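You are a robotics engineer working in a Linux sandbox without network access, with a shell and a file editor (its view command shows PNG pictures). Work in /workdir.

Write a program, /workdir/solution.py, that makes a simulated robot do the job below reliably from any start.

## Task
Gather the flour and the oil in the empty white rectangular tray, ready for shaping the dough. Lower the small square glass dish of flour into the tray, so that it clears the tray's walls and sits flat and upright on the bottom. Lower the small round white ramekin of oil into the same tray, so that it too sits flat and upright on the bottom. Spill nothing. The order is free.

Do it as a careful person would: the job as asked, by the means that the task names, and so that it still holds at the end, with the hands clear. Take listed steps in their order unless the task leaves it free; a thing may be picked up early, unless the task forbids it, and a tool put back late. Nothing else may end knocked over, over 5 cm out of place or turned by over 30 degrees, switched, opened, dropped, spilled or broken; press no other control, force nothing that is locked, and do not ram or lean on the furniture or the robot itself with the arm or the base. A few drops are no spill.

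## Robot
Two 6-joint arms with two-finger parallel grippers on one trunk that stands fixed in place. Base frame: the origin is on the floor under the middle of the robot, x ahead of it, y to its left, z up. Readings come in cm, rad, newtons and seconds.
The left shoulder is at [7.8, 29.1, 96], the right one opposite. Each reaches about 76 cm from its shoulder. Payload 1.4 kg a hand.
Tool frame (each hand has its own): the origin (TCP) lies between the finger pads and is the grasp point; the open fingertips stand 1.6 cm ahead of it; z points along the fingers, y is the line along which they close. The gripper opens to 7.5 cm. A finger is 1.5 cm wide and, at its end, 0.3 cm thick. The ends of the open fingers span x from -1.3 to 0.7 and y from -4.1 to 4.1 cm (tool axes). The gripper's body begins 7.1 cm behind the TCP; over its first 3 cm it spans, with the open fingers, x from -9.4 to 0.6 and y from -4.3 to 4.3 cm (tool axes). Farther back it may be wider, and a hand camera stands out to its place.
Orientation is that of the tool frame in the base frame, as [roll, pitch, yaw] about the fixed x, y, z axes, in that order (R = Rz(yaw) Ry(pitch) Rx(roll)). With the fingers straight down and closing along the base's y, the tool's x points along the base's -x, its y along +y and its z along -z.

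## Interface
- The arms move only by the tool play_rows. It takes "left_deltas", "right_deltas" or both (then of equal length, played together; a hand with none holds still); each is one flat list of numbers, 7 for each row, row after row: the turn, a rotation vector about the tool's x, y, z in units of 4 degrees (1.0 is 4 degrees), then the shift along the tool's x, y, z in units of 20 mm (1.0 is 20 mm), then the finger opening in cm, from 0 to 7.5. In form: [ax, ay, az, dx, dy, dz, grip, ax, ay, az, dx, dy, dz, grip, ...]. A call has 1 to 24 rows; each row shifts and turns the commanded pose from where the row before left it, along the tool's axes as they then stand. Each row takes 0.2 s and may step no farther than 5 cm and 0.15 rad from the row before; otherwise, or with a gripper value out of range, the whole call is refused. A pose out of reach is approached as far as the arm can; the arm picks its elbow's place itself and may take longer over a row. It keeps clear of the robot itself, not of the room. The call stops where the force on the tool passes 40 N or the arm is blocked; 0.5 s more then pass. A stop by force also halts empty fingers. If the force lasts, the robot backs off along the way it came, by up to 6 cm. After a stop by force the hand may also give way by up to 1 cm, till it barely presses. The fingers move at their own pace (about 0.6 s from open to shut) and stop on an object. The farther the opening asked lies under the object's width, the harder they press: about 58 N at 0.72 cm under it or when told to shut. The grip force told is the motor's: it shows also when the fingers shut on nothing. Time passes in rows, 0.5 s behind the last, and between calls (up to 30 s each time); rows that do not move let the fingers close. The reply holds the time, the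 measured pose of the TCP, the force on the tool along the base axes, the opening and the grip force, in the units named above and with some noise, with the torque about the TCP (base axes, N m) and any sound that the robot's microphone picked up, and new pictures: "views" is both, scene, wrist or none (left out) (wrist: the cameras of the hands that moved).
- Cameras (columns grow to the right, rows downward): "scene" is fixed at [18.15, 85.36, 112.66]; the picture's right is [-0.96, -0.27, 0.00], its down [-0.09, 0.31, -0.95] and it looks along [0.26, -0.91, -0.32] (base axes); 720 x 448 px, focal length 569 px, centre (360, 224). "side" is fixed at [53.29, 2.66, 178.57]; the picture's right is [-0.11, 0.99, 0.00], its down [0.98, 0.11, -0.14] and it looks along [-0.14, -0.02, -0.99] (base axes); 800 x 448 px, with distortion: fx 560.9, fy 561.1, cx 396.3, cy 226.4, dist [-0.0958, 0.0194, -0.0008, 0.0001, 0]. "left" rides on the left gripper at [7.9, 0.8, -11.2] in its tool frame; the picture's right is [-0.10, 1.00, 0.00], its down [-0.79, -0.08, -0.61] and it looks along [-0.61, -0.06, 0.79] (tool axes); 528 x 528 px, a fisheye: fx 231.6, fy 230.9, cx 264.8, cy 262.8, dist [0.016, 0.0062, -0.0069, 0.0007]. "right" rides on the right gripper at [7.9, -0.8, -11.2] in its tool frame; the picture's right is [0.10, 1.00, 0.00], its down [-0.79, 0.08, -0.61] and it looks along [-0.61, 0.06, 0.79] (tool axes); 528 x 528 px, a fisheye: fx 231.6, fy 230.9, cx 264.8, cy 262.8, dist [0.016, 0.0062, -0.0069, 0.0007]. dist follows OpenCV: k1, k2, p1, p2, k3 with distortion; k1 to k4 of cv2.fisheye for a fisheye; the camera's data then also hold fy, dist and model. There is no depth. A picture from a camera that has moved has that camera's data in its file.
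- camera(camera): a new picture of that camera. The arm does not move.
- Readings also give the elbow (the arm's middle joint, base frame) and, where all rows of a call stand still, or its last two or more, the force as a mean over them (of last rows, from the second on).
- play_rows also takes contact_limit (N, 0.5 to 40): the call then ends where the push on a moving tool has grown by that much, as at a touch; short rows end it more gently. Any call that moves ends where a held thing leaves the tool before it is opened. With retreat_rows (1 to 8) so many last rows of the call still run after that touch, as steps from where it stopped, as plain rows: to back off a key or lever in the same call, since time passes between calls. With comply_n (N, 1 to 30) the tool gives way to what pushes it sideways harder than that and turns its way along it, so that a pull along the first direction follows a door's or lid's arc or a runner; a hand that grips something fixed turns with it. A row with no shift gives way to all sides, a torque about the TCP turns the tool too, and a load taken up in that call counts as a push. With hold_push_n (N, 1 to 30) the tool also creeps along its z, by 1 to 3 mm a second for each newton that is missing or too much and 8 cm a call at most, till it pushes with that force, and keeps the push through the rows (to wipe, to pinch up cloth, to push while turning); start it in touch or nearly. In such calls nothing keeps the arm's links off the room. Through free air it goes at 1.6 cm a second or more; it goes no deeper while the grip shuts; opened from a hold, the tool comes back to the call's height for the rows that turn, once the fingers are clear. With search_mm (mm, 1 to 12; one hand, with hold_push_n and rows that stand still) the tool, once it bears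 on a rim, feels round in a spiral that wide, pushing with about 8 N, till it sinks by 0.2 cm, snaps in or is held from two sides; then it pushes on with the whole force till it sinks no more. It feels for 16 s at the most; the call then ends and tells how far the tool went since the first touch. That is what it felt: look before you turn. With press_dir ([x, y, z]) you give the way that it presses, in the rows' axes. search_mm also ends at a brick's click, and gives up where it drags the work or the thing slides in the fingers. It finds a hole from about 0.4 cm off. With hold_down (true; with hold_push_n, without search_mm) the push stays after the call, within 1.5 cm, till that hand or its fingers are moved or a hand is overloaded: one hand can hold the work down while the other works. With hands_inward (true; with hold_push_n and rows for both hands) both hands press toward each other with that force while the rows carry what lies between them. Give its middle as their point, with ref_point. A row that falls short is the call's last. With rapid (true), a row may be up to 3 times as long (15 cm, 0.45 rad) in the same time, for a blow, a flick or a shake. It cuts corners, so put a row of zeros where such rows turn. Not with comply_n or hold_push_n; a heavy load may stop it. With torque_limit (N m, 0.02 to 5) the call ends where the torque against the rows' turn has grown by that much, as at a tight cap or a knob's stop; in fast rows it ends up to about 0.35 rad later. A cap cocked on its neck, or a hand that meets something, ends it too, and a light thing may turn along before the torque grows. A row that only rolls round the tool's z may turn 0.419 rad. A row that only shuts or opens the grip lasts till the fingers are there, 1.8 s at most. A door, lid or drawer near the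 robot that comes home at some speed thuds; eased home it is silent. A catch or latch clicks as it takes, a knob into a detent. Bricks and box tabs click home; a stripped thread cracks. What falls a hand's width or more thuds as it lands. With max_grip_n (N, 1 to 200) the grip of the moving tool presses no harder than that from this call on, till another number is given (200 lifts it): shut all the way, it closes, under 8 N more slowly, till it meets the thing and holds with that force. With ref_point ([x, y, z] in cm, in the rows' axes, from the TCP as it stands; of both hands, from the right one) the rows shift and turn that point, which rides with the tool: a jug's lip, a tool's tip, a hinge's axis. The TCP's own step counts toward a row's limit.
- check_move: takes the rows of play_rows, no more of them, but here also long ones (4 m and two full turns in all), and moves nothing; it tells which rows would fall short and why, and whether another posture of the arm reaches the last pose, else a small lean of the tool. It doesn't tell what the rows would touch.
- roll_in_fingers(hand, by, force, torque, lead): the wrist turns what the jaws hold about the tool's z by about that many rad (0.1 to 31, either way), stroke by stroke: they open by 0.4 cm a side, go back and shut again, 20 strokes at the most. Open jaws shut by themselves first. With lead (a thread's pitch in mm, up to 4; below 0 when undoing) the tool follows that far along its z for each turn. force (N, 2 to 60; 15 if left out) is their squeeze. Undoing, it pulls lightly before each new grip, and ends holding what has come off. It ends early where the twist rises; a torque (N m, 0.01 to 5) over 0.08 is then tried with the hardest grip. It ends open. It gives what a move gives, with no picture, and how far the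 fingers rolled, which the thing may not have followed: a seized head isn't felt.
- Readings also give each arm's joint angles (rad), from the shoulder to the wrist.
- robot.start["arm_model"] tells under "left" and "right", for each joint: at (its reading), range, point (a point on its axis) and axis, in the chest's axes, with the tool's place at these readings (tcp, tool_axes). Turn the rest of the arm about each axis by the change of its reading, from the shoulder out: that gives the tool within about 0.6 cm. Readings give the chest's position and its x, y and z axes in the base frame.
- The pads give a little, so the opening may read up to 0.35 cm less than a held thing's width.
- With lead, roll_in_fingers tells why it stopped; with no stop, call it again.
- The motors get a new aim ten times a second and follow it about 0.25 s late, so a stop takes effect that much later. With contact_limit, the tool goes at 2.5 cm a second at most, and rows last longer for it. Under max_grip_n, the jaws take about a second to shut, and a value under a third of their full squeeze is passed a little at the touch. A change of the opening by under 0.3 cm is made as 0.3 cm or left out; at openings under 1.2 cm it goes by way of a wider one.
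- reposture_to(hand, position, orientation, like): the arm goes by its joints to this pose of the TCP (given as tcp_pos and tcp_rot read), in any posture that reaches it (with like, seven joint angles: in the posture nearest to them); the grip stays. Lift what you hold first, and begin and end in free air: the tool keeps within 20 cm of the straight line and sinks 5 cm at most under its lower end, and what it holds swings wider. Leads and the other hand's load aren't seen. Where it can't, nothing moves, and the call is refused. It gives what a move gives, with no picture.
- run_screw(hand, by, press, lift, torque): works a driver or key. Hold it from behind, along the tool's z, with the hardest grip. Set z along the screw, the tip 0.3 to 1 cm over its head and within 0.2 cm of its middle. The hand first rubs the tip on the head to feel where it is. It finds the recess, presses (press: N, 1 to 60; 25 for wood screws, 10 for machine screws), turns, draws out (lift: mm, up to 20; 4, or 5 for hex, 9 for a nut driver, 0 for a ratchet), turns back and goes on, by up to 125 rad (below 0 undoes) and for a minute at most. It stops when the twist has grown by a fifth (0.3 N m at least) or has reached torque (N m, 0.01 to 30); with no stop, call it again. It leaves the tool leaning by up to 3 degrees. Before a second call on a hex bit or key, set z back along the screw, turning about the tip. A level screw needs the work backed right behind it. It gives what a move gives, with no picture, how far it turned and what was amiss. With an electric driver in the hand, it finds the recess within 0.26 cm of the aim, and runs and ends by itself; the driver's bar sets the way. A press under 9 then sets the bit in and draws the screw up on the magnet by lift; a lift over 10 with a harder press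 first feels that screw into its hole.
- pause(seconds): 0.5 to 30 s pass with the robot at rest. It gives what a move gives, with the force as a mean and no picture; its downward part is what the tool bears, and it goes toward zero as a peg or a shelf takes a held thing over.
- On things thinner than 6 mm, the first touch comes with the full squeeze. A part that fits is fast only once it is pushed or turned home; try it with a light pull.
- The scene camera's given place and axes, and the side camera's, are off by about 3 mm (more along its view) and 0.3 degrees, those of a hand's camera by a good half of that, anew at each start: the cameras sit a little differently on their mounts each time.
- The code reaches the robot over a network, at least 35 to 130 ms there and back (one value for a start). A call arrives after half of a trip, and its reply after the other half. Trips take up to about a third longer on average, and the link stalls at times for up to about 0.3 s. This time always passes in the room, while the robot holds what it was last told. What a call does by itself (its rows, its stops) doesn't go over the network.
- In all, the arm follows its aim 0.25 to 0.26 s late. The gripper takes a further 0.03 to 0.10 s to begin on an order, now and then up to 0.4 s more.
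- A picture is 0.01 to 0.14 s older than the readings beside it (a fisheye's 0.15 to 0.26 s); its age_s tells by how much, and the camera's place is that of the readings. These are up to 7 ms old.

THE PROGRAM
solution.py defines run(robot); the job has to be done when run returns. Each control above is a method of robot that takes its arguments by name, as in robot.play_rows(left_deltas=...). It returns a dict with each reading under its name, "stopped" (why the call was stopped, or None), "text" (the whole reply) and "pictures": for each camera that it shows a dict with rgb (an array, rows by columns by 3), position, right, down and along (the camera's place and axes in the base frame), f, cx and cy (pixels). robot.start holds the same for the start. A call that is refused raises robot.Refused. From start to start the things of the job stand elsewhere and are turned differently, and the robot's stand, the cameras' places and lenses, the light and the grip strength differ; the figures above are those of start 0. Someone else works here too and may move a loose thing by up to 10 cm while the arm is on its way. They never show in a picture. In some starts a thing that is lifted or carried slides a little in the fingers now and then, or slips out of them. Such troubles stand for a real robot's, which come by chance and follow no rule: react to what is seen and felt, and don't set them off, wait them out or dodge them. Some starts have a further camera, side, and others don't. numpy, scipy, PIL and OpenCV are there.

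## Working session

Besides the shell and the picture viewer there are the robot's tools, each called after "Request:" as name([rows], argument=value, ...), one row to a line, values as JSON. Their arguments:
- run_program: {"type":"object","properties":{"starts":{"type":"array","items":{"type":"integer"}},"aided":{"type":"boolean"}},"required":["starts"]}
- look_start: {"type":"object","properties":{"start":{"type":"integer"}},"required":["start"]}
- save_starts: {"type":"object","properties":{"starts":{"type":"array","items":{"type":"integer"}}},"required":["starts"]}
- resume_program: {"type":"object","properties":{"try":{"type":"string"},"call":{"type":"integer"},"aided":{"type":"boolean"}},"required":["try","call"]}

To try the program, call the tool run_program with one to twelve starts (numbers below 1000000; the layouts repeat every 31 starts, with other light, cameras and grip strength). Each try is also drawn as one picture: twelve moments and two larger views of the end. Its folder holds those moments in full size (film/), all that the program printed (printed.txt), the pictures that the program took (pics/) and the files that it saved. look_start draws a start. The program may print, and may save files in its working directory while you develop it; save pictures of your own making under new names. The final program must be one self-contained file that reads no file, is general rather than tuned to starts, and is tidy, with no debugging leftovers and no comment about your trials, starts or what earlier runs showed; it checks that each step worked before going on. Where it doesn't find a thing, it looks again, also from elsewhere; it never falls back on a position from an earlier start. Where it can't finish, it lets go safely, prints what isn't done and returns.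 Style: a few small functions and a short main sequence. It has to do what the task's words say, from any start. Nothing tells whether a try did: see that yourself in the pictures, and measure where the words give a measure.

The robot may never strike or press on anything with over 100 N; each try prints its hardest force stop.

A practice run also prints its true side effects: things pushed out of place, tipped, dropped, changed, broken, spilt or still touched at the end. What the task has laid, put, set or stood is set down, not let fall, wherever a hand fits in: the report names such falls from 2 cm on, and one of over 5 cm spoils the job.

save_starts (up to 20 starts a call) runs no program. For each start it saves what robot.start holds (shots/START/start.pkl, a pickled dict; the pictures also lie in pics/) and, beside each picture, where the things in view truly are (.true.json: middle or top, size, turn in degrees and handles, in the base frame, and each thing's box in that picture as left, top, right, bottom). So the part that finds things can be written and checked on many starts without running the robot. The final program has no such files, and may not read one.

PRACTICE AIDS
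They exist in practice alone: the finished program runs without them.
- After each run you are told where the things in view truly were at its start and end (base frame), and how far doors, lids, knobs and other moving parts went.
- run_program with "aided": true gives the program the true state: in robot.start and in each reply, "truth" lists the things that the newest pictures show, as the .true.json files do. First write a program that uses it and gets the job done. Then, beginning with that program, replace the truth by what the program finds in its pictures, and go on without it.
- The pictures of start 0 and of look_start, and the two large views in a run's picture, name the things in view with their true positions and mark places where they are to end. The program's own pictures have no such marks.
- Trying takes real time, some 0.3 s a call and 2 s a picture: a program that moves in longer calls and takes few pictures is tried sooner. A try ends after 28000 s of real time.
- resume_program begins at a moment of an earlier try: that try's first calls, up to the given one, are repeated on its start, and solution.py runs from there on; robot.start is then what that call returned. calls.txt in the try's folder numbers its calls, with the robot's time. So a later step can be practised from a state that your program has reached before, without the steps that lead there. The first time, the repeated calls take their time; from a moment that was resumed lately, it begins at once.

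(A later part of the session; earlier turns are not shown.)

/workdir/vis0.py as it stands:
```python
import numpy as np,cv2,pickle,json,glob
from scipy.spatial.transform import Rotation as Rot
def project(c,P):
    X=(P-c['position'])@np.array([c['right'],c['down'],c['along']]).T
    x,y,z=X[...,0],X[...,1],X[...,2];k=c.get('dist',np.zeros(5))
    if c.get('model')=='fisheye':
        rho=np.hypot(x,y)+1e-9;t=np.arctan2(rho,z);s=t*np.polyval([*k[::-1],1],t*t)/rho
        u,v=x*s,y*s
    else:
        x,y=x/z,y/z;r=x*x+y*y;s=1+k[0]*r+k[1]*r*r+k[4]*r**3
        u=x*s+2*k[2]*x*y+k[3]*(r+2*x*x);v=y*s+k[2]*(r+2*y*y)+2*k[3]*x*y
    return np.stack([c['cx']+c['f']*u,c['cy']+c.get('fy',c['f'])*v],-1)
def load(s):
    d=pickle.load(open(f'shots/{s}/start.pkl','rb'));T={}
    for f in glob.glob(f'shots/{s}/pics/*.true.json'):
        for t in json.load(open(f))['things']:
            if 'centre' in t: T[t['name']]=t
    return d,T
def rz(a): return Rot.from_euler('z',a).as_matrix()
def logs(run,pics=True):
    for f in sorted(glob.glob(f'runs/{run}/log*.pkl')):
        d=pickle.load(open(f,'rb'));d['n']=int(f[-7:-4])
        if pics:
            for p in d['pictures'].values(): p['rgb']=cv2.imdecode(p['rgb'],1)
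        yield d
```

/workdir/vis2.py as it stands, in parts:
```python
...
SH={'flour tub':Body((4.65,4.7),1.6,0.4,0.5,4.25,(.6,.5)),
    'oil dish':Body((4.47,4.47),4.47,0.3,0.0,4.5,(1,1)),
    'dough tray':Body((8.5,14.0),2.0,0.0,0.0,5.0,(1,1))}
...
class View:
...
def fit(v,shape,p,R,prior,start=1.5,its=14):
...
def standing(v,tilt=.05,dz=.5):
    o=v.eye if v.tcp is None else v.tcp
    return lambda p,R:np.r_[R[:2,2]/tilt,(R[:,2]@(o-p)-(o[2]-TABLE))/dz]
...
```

View /workdir/v/g.png

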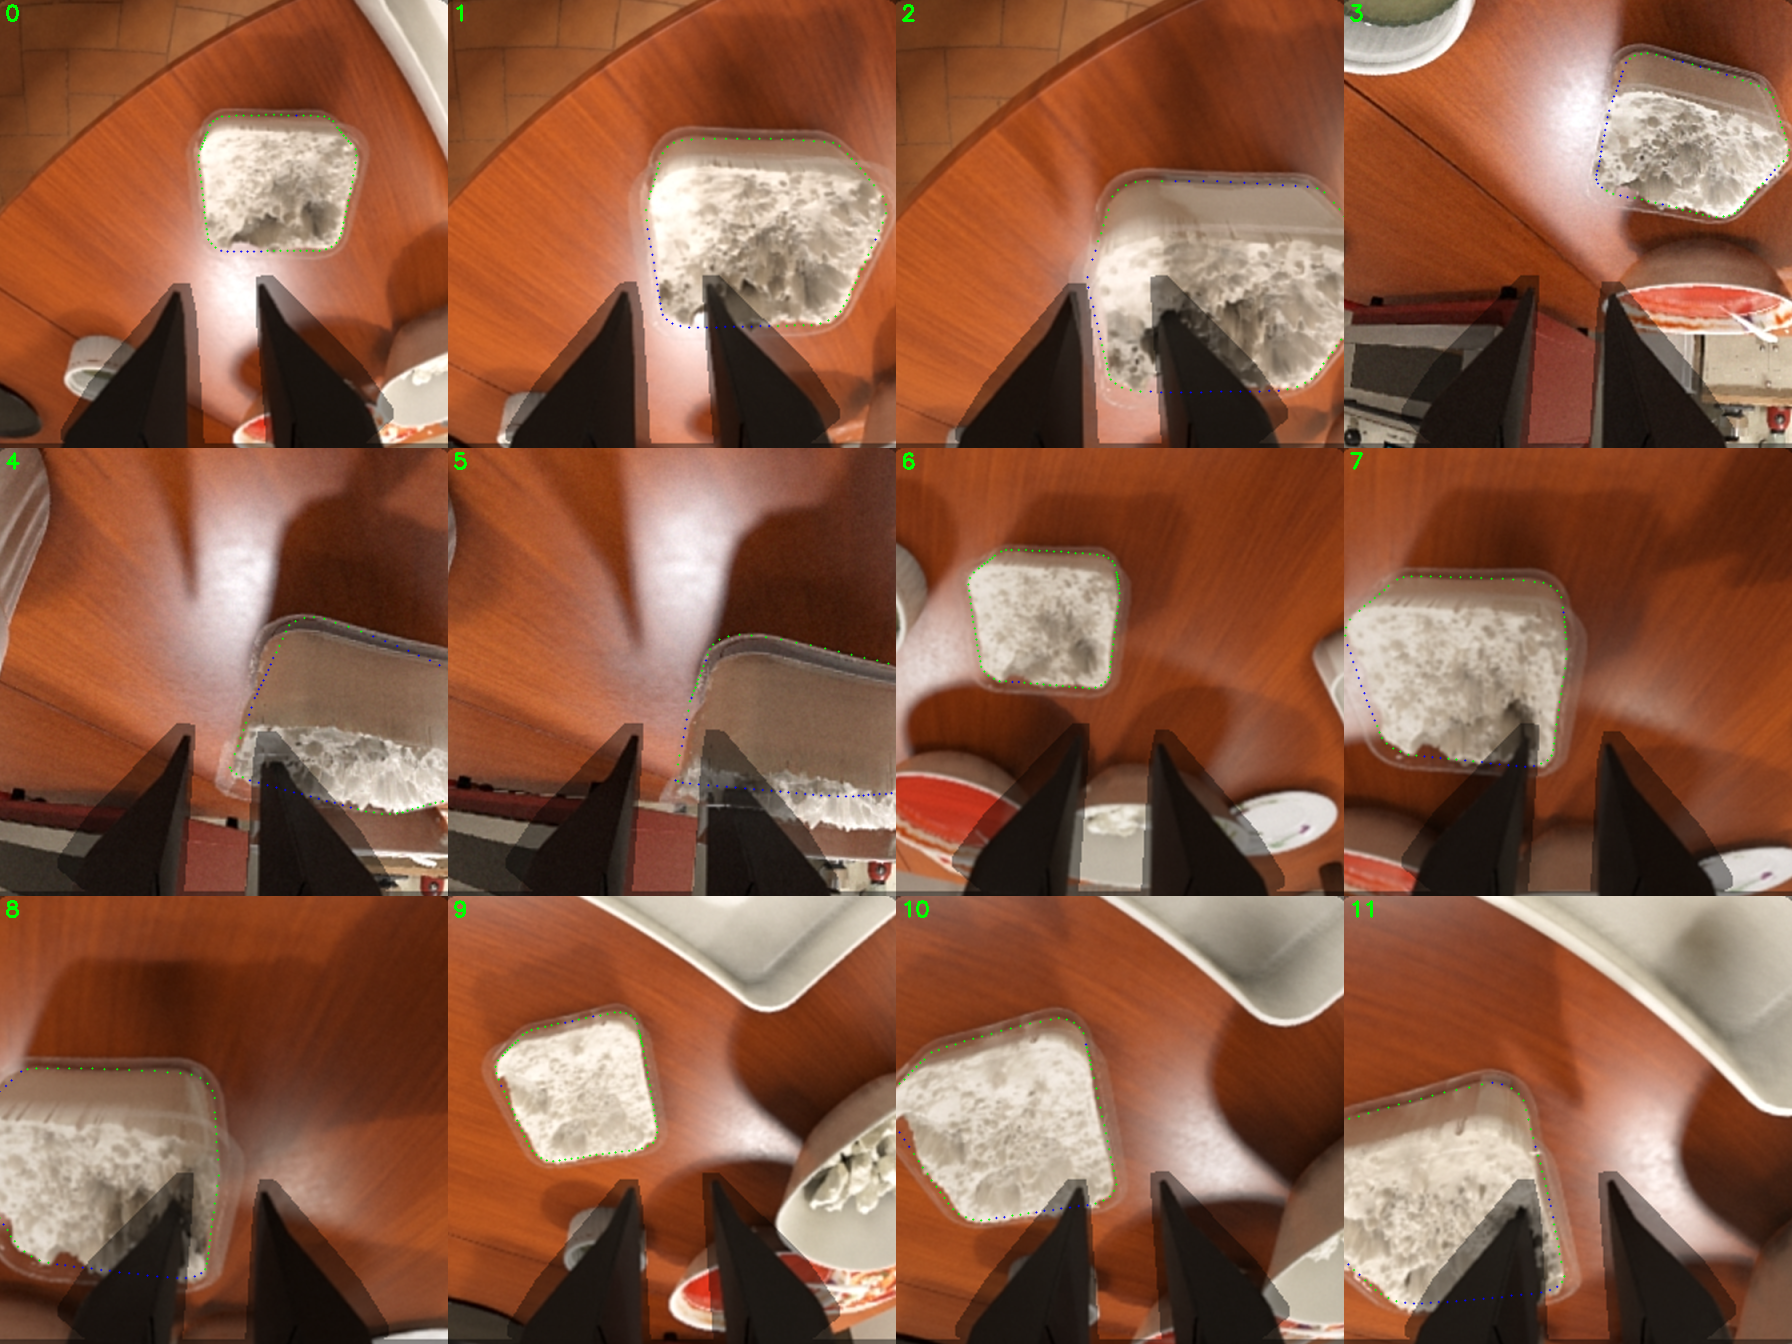

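```bash
cd /workdir; cat > t3.py <<'E'
from vis2 import *
from scipy.optimize import least_squares
np.set_printoptions(precision=1,suppress=True,linewidth=200,sign=' ')
d,T=load(0);P=d['pictures']
for a,b in [((165,67),(527,163)),((648,117),(524,380))]:
    r=least_squares(lambda p:np.r_[project(P['side'],p)-a,project(P['scene'],p)-b],[15,0,85.]);print(r.x,r.fun)
for s in [0,4,6,10]:
  last=None
  for d in logs(f'005_start{s}'):
    if not d.get('truth'):continue
    T={t['name']:t for t in d['truth'] if 'centre' in t}
    for h in('left','right'):
      if h in d['pictures'] and d['tag'].split()[-1:] in(['down'],['shut'],['lift'],['lower']):
        name=' '.join(d['tag'].split()[:2]);v=View(d,h);t=T[name]
        if d['tag'].endswith('down'):
            p,R,sc,seen=fit(v,SH[name],np.array([*t['centre'][:2],76.]),rz(np.radians(t['yaw'])),standing(v,.02))
        else:
            p0,R0=v.tcp+v.R@last[0],v.R@last[1]
            p,R,sc,seen=fit(v,SH[name],p0,R0,lambda p,R:np.r_[(p-p0)/1.5,Rot.from_matrix(R@R0.T).as_rotvec()/.15],start=1)
        last=(v.R.T@(p-v.tcp),v.R.T@R);up=last[1][:,2];o=R.T@(v.tcp-p)
        print(s,'%-16s'%d['tag'],'%.2f'%sc,'tcp r,z %.2f %.2f'%(np.hypot(*o[:2]),o[2]),'roll %.1f pitch %.1f'%(np.degrees(np.arcsin(up[1]))*np.sign(last[0][1]),np.degrees(np.arctan2(-up[0],-up[2]))),'read tilt',np.degrees(R[:2,2]),'true',t['tilt'],'z %.1f %.1f'%((p+R[:,2]*(2.6 if name[0]=='f' else 2.3))[2],t['centre'][2]))
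E
python3 t3.py
```

```text
[ 16.2 -43.5  85. ] [ 0.  -1.1 -1.2  0.4]
[ 16.   43.   85.5] [-0.  -0.2 -0.1  0. ]
0 flour tub down   0.54 tcp r,z 4.09 3.48 roll -1.5 pitch 20.6 read tilt [-1.3 -1.1] true 0 z 79.6 78.6
0 flour tub shut   0.67 tcp r,z 4.52 4.20 roll -4.0 pitch 20.9 read tilt [-3.5 -4.2] true 4 z 79.8 78.9
0 flour tub lift   0.83 tcp r,z 4.63 3.67 roll 4.3 pitch 21.8 read tilt [ 6.4  1.4] true 12 z 82.9 81.6
0 flour tub lift   0.84 tcp r,z 4.63 3.55 roll 5.3 pitch 21.7 read tilt [ 6.8  2.3] true 12 z 82.9 81.6
0 flour tub lift   0.76 tcp r,z 4.64 3.81 roll 2.9 pitch 21.7 read tilt [ 0.3 -6.9] true 4 z 84.6 83.3
0 flour tub lower  0.70 tcp r,z 4.41 4.10 roll 0.6 pitch 20.9 read tilt [-2.7 -8. ] true 3 z 79.9 78.9
0 oil dish down    0.98 tcp r,z 3.98 3.23 roll -0.4 pitch 20.0 read tilt [-0.6  0.2] true 0 z 78.8 78.3
0 oil dish shut    0.98 tcp r,z 3.96 3.14 roll -0.3 pitch 18.6 read tilt [-2. -0.] true 0 z 78.9 78.3
0 oil dish lift    0.98 tcp r,z 3.96 3.27 roll -1.5 pitch 18.4 read tilt [ 1.1  1.8] true 3 z 83.0 82.4
0 oil dish lift    0.98 tcp r,z 3.96 3.24 roll -1.4 pitch 18.4 read tilt [ 1.   1.7] true 3 z 83.1 82.4
0 oil dish lift    0.98 tcp r,z 3.94 3.23 roll -1.5 pitch 18.4 read tilt [-1.6 10.2] true 9 z 84.9 84.3
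0 oil dish lower   0.98 tcp r,z 3.99 3.28 roll -1.5 pitch 18.9 read tilt [-1.5 10.1] true 9 z 79.6 79.0
4 flour tub down   0.51 tcp r,z 5.21 4.34 roll -0.6 pitch 49.3 read tilt [ 0.  -0.8] true 0 z 79.1 78.6
4 flour tub shut   0.68 tcp r,z 5.10 4.60 roll -1.2 pitch 37.9 read tilt [-11.1  -6.4] true 7 z 80.2 79.2
4 flour tub lift   0.62 tcp r,z 4.56 4.20 roll -0.8 pitch 42.7 read tilt [-1.2 -0.9] true 12 z 83.4 81.9
4 flour tub lift   0.61 tcp r,z 4.79 4.13 roll -0.3 pitch 43.1 read tilt [-0.9 -0.3] true 12 z 83.5 81.9
4 flour tub lift   0.66 tcp r,z 4.87 4.29 roll -0.7 pitch 42.7 read tilt [ 2.8 -8.9] true 8 z 82.4 80.7
4 flour tub lower  0.70 tcp r,z 4.36 3.78 roll 0.5 pitch 44.1 read tilt [-0.8 -9.7] true 1 z 80.3 78.7
4 oil dish down    0.88 tcp r,z 3.91 2.69 roll 0.9 pitch 25.3 read tilt [-1.  -1.1] true 0 z 78.9 78.3
4 oil dish shut    0.97 tcp r,z 3.96 2.76 roll -1.1 pitch 22.4 read tilt [-4.3 -0.2] true 2 z 79.1 78.5
4 oil dish lift    0.89 tcp r,z 3.97 2.87 roll -1.8 pitch 21.8 read tilt [-3.8  0.1] true 4 z 85.3 83.0
4 oil dish lift    0.85 tcp r,z 4.03 2.99 roll -2.2 pitch 21.0 read tilt [-4.7  0.2] true 2 z 85.3 84.5
4 oil dish lift    0.79 tcp r,z 4.03 2.92 roll -2.3 pitch 22.1 read tilt [-4.9  9.4] true 10 z 84.3 85.0
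4 oil dish lower   0.97 tcp r,z 4.01 2.88 roll -1.4 pitch 21.8 read tilt [-7.   9.1] true 11 z 79.5 79.1
6 flour tub down   0.67 tcp r,z 5.19 4.33 roll 0.4 pitch 20.4 read tilt [-0.5 -0.1] true 0 z 78.7 78.6
6 flour tub shut   0.67 tcp r,z 5.06 3.92 roll 7.6 pitch 16.5 read tilt [-3.1 -6.3] true 3 z 79.1 78.8
6 flour tub lift   0.71 tcp r,z 5.18 3.70 roll 13.8 pitch 17.9 read tilt [  3.8 -15. ] true 13 z 82.6 82.2
6 flour tub lift   0.71 tcp r,z 5.18 3.62 roll 14.5 pitch 18.1 read tilt [  4.1 -15.6] true 13 z 82.7 82.2
6 flour tub lift   0.72 tcp r,z 5.34 3.58 roll 16.5 pitch 16.3 read tilt [ 0.8 -9.1] true 6 z 83.5 83.1
6 flour tub lower  0.74 tcp r,z 5.28 3.43 roll 16.3 pitch 15.1 read tilt [-2.3 -8.4] true 2 z 79.2 78.8
6 oil dish down    0.85 tcp r,z 4.85 3.59 roll -0.8 pitch 19.8 read tilt [-0.3  1.1] true 0 z 78.7 78.3
6 oil dish shut    0.92 tcp r,z 4.19 3.68 roll -1.1 pitch 17.7 read tilt [-1.9  2.7] true 0 z 78.7 78.3
6 oil dish lift    0.91 tcp r,z 4.12 3.61 roll 0.2 pitch 17.9 read tilt [ 0.5 -0.6] true 4 z 83.0 82.4
6 oil dish lift    0.91 tcp r,z 4.10 3.61 roll 0.4 pitch 17.9 read tilt [ 0.3 -0.7] true 4 z 83.0 82.5
6 oil dish lift    0.93 tcp r,z 4.20 3.71 roll -0.1 pitch 17.7 read tilt [ 4.3  8.1] true 8 z 84.2 83.8
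6 oil dish lower   0.94 tcp r,z 4.23 3.77 roll -0.0 pitch 17.3 read tilt [ 3.1  8.6] true 7 z 79.2 78.8
10 flour tub down   0.75 tcp r,z 5.30 3.56 roll -0.7 pitch 19.1 read tilt [-0.9  0.6] true 0 z 79.5 78.6
10 flour tub shut   0.76 tcp r,z 4.39 4.27 roll 1.2 pitch 13.1 read tilt [-7.5  1.7] true 6 z 79.8 79.1
10 flour tub lift   0.85 tcp r,z 4.77 3.69 roll 9.8 pitch 13.6 read tilt [ -5.1 -10.5] true 13 z 84.4 83.5
10 flour tub lift   0.86 tcp r,z 4.77 3.49 roll 11.4 pitch 13.4 read tilt [ -5.4 -12. ] true 13 z 84.5 83.5
10 flour tub lift   0.87 tcp r,z 4.70 3.17 roll 13.4 pitch 13.6 read tilt [-3.6 -6.2] true 6 z 83.9 82.6
10 flour tub lower  0.76 tcp r,z 4.53 3.62 roll 7.8 pitch 10.5 read tilt [-8.   1.6] true 2 z 79.7 78.7
```

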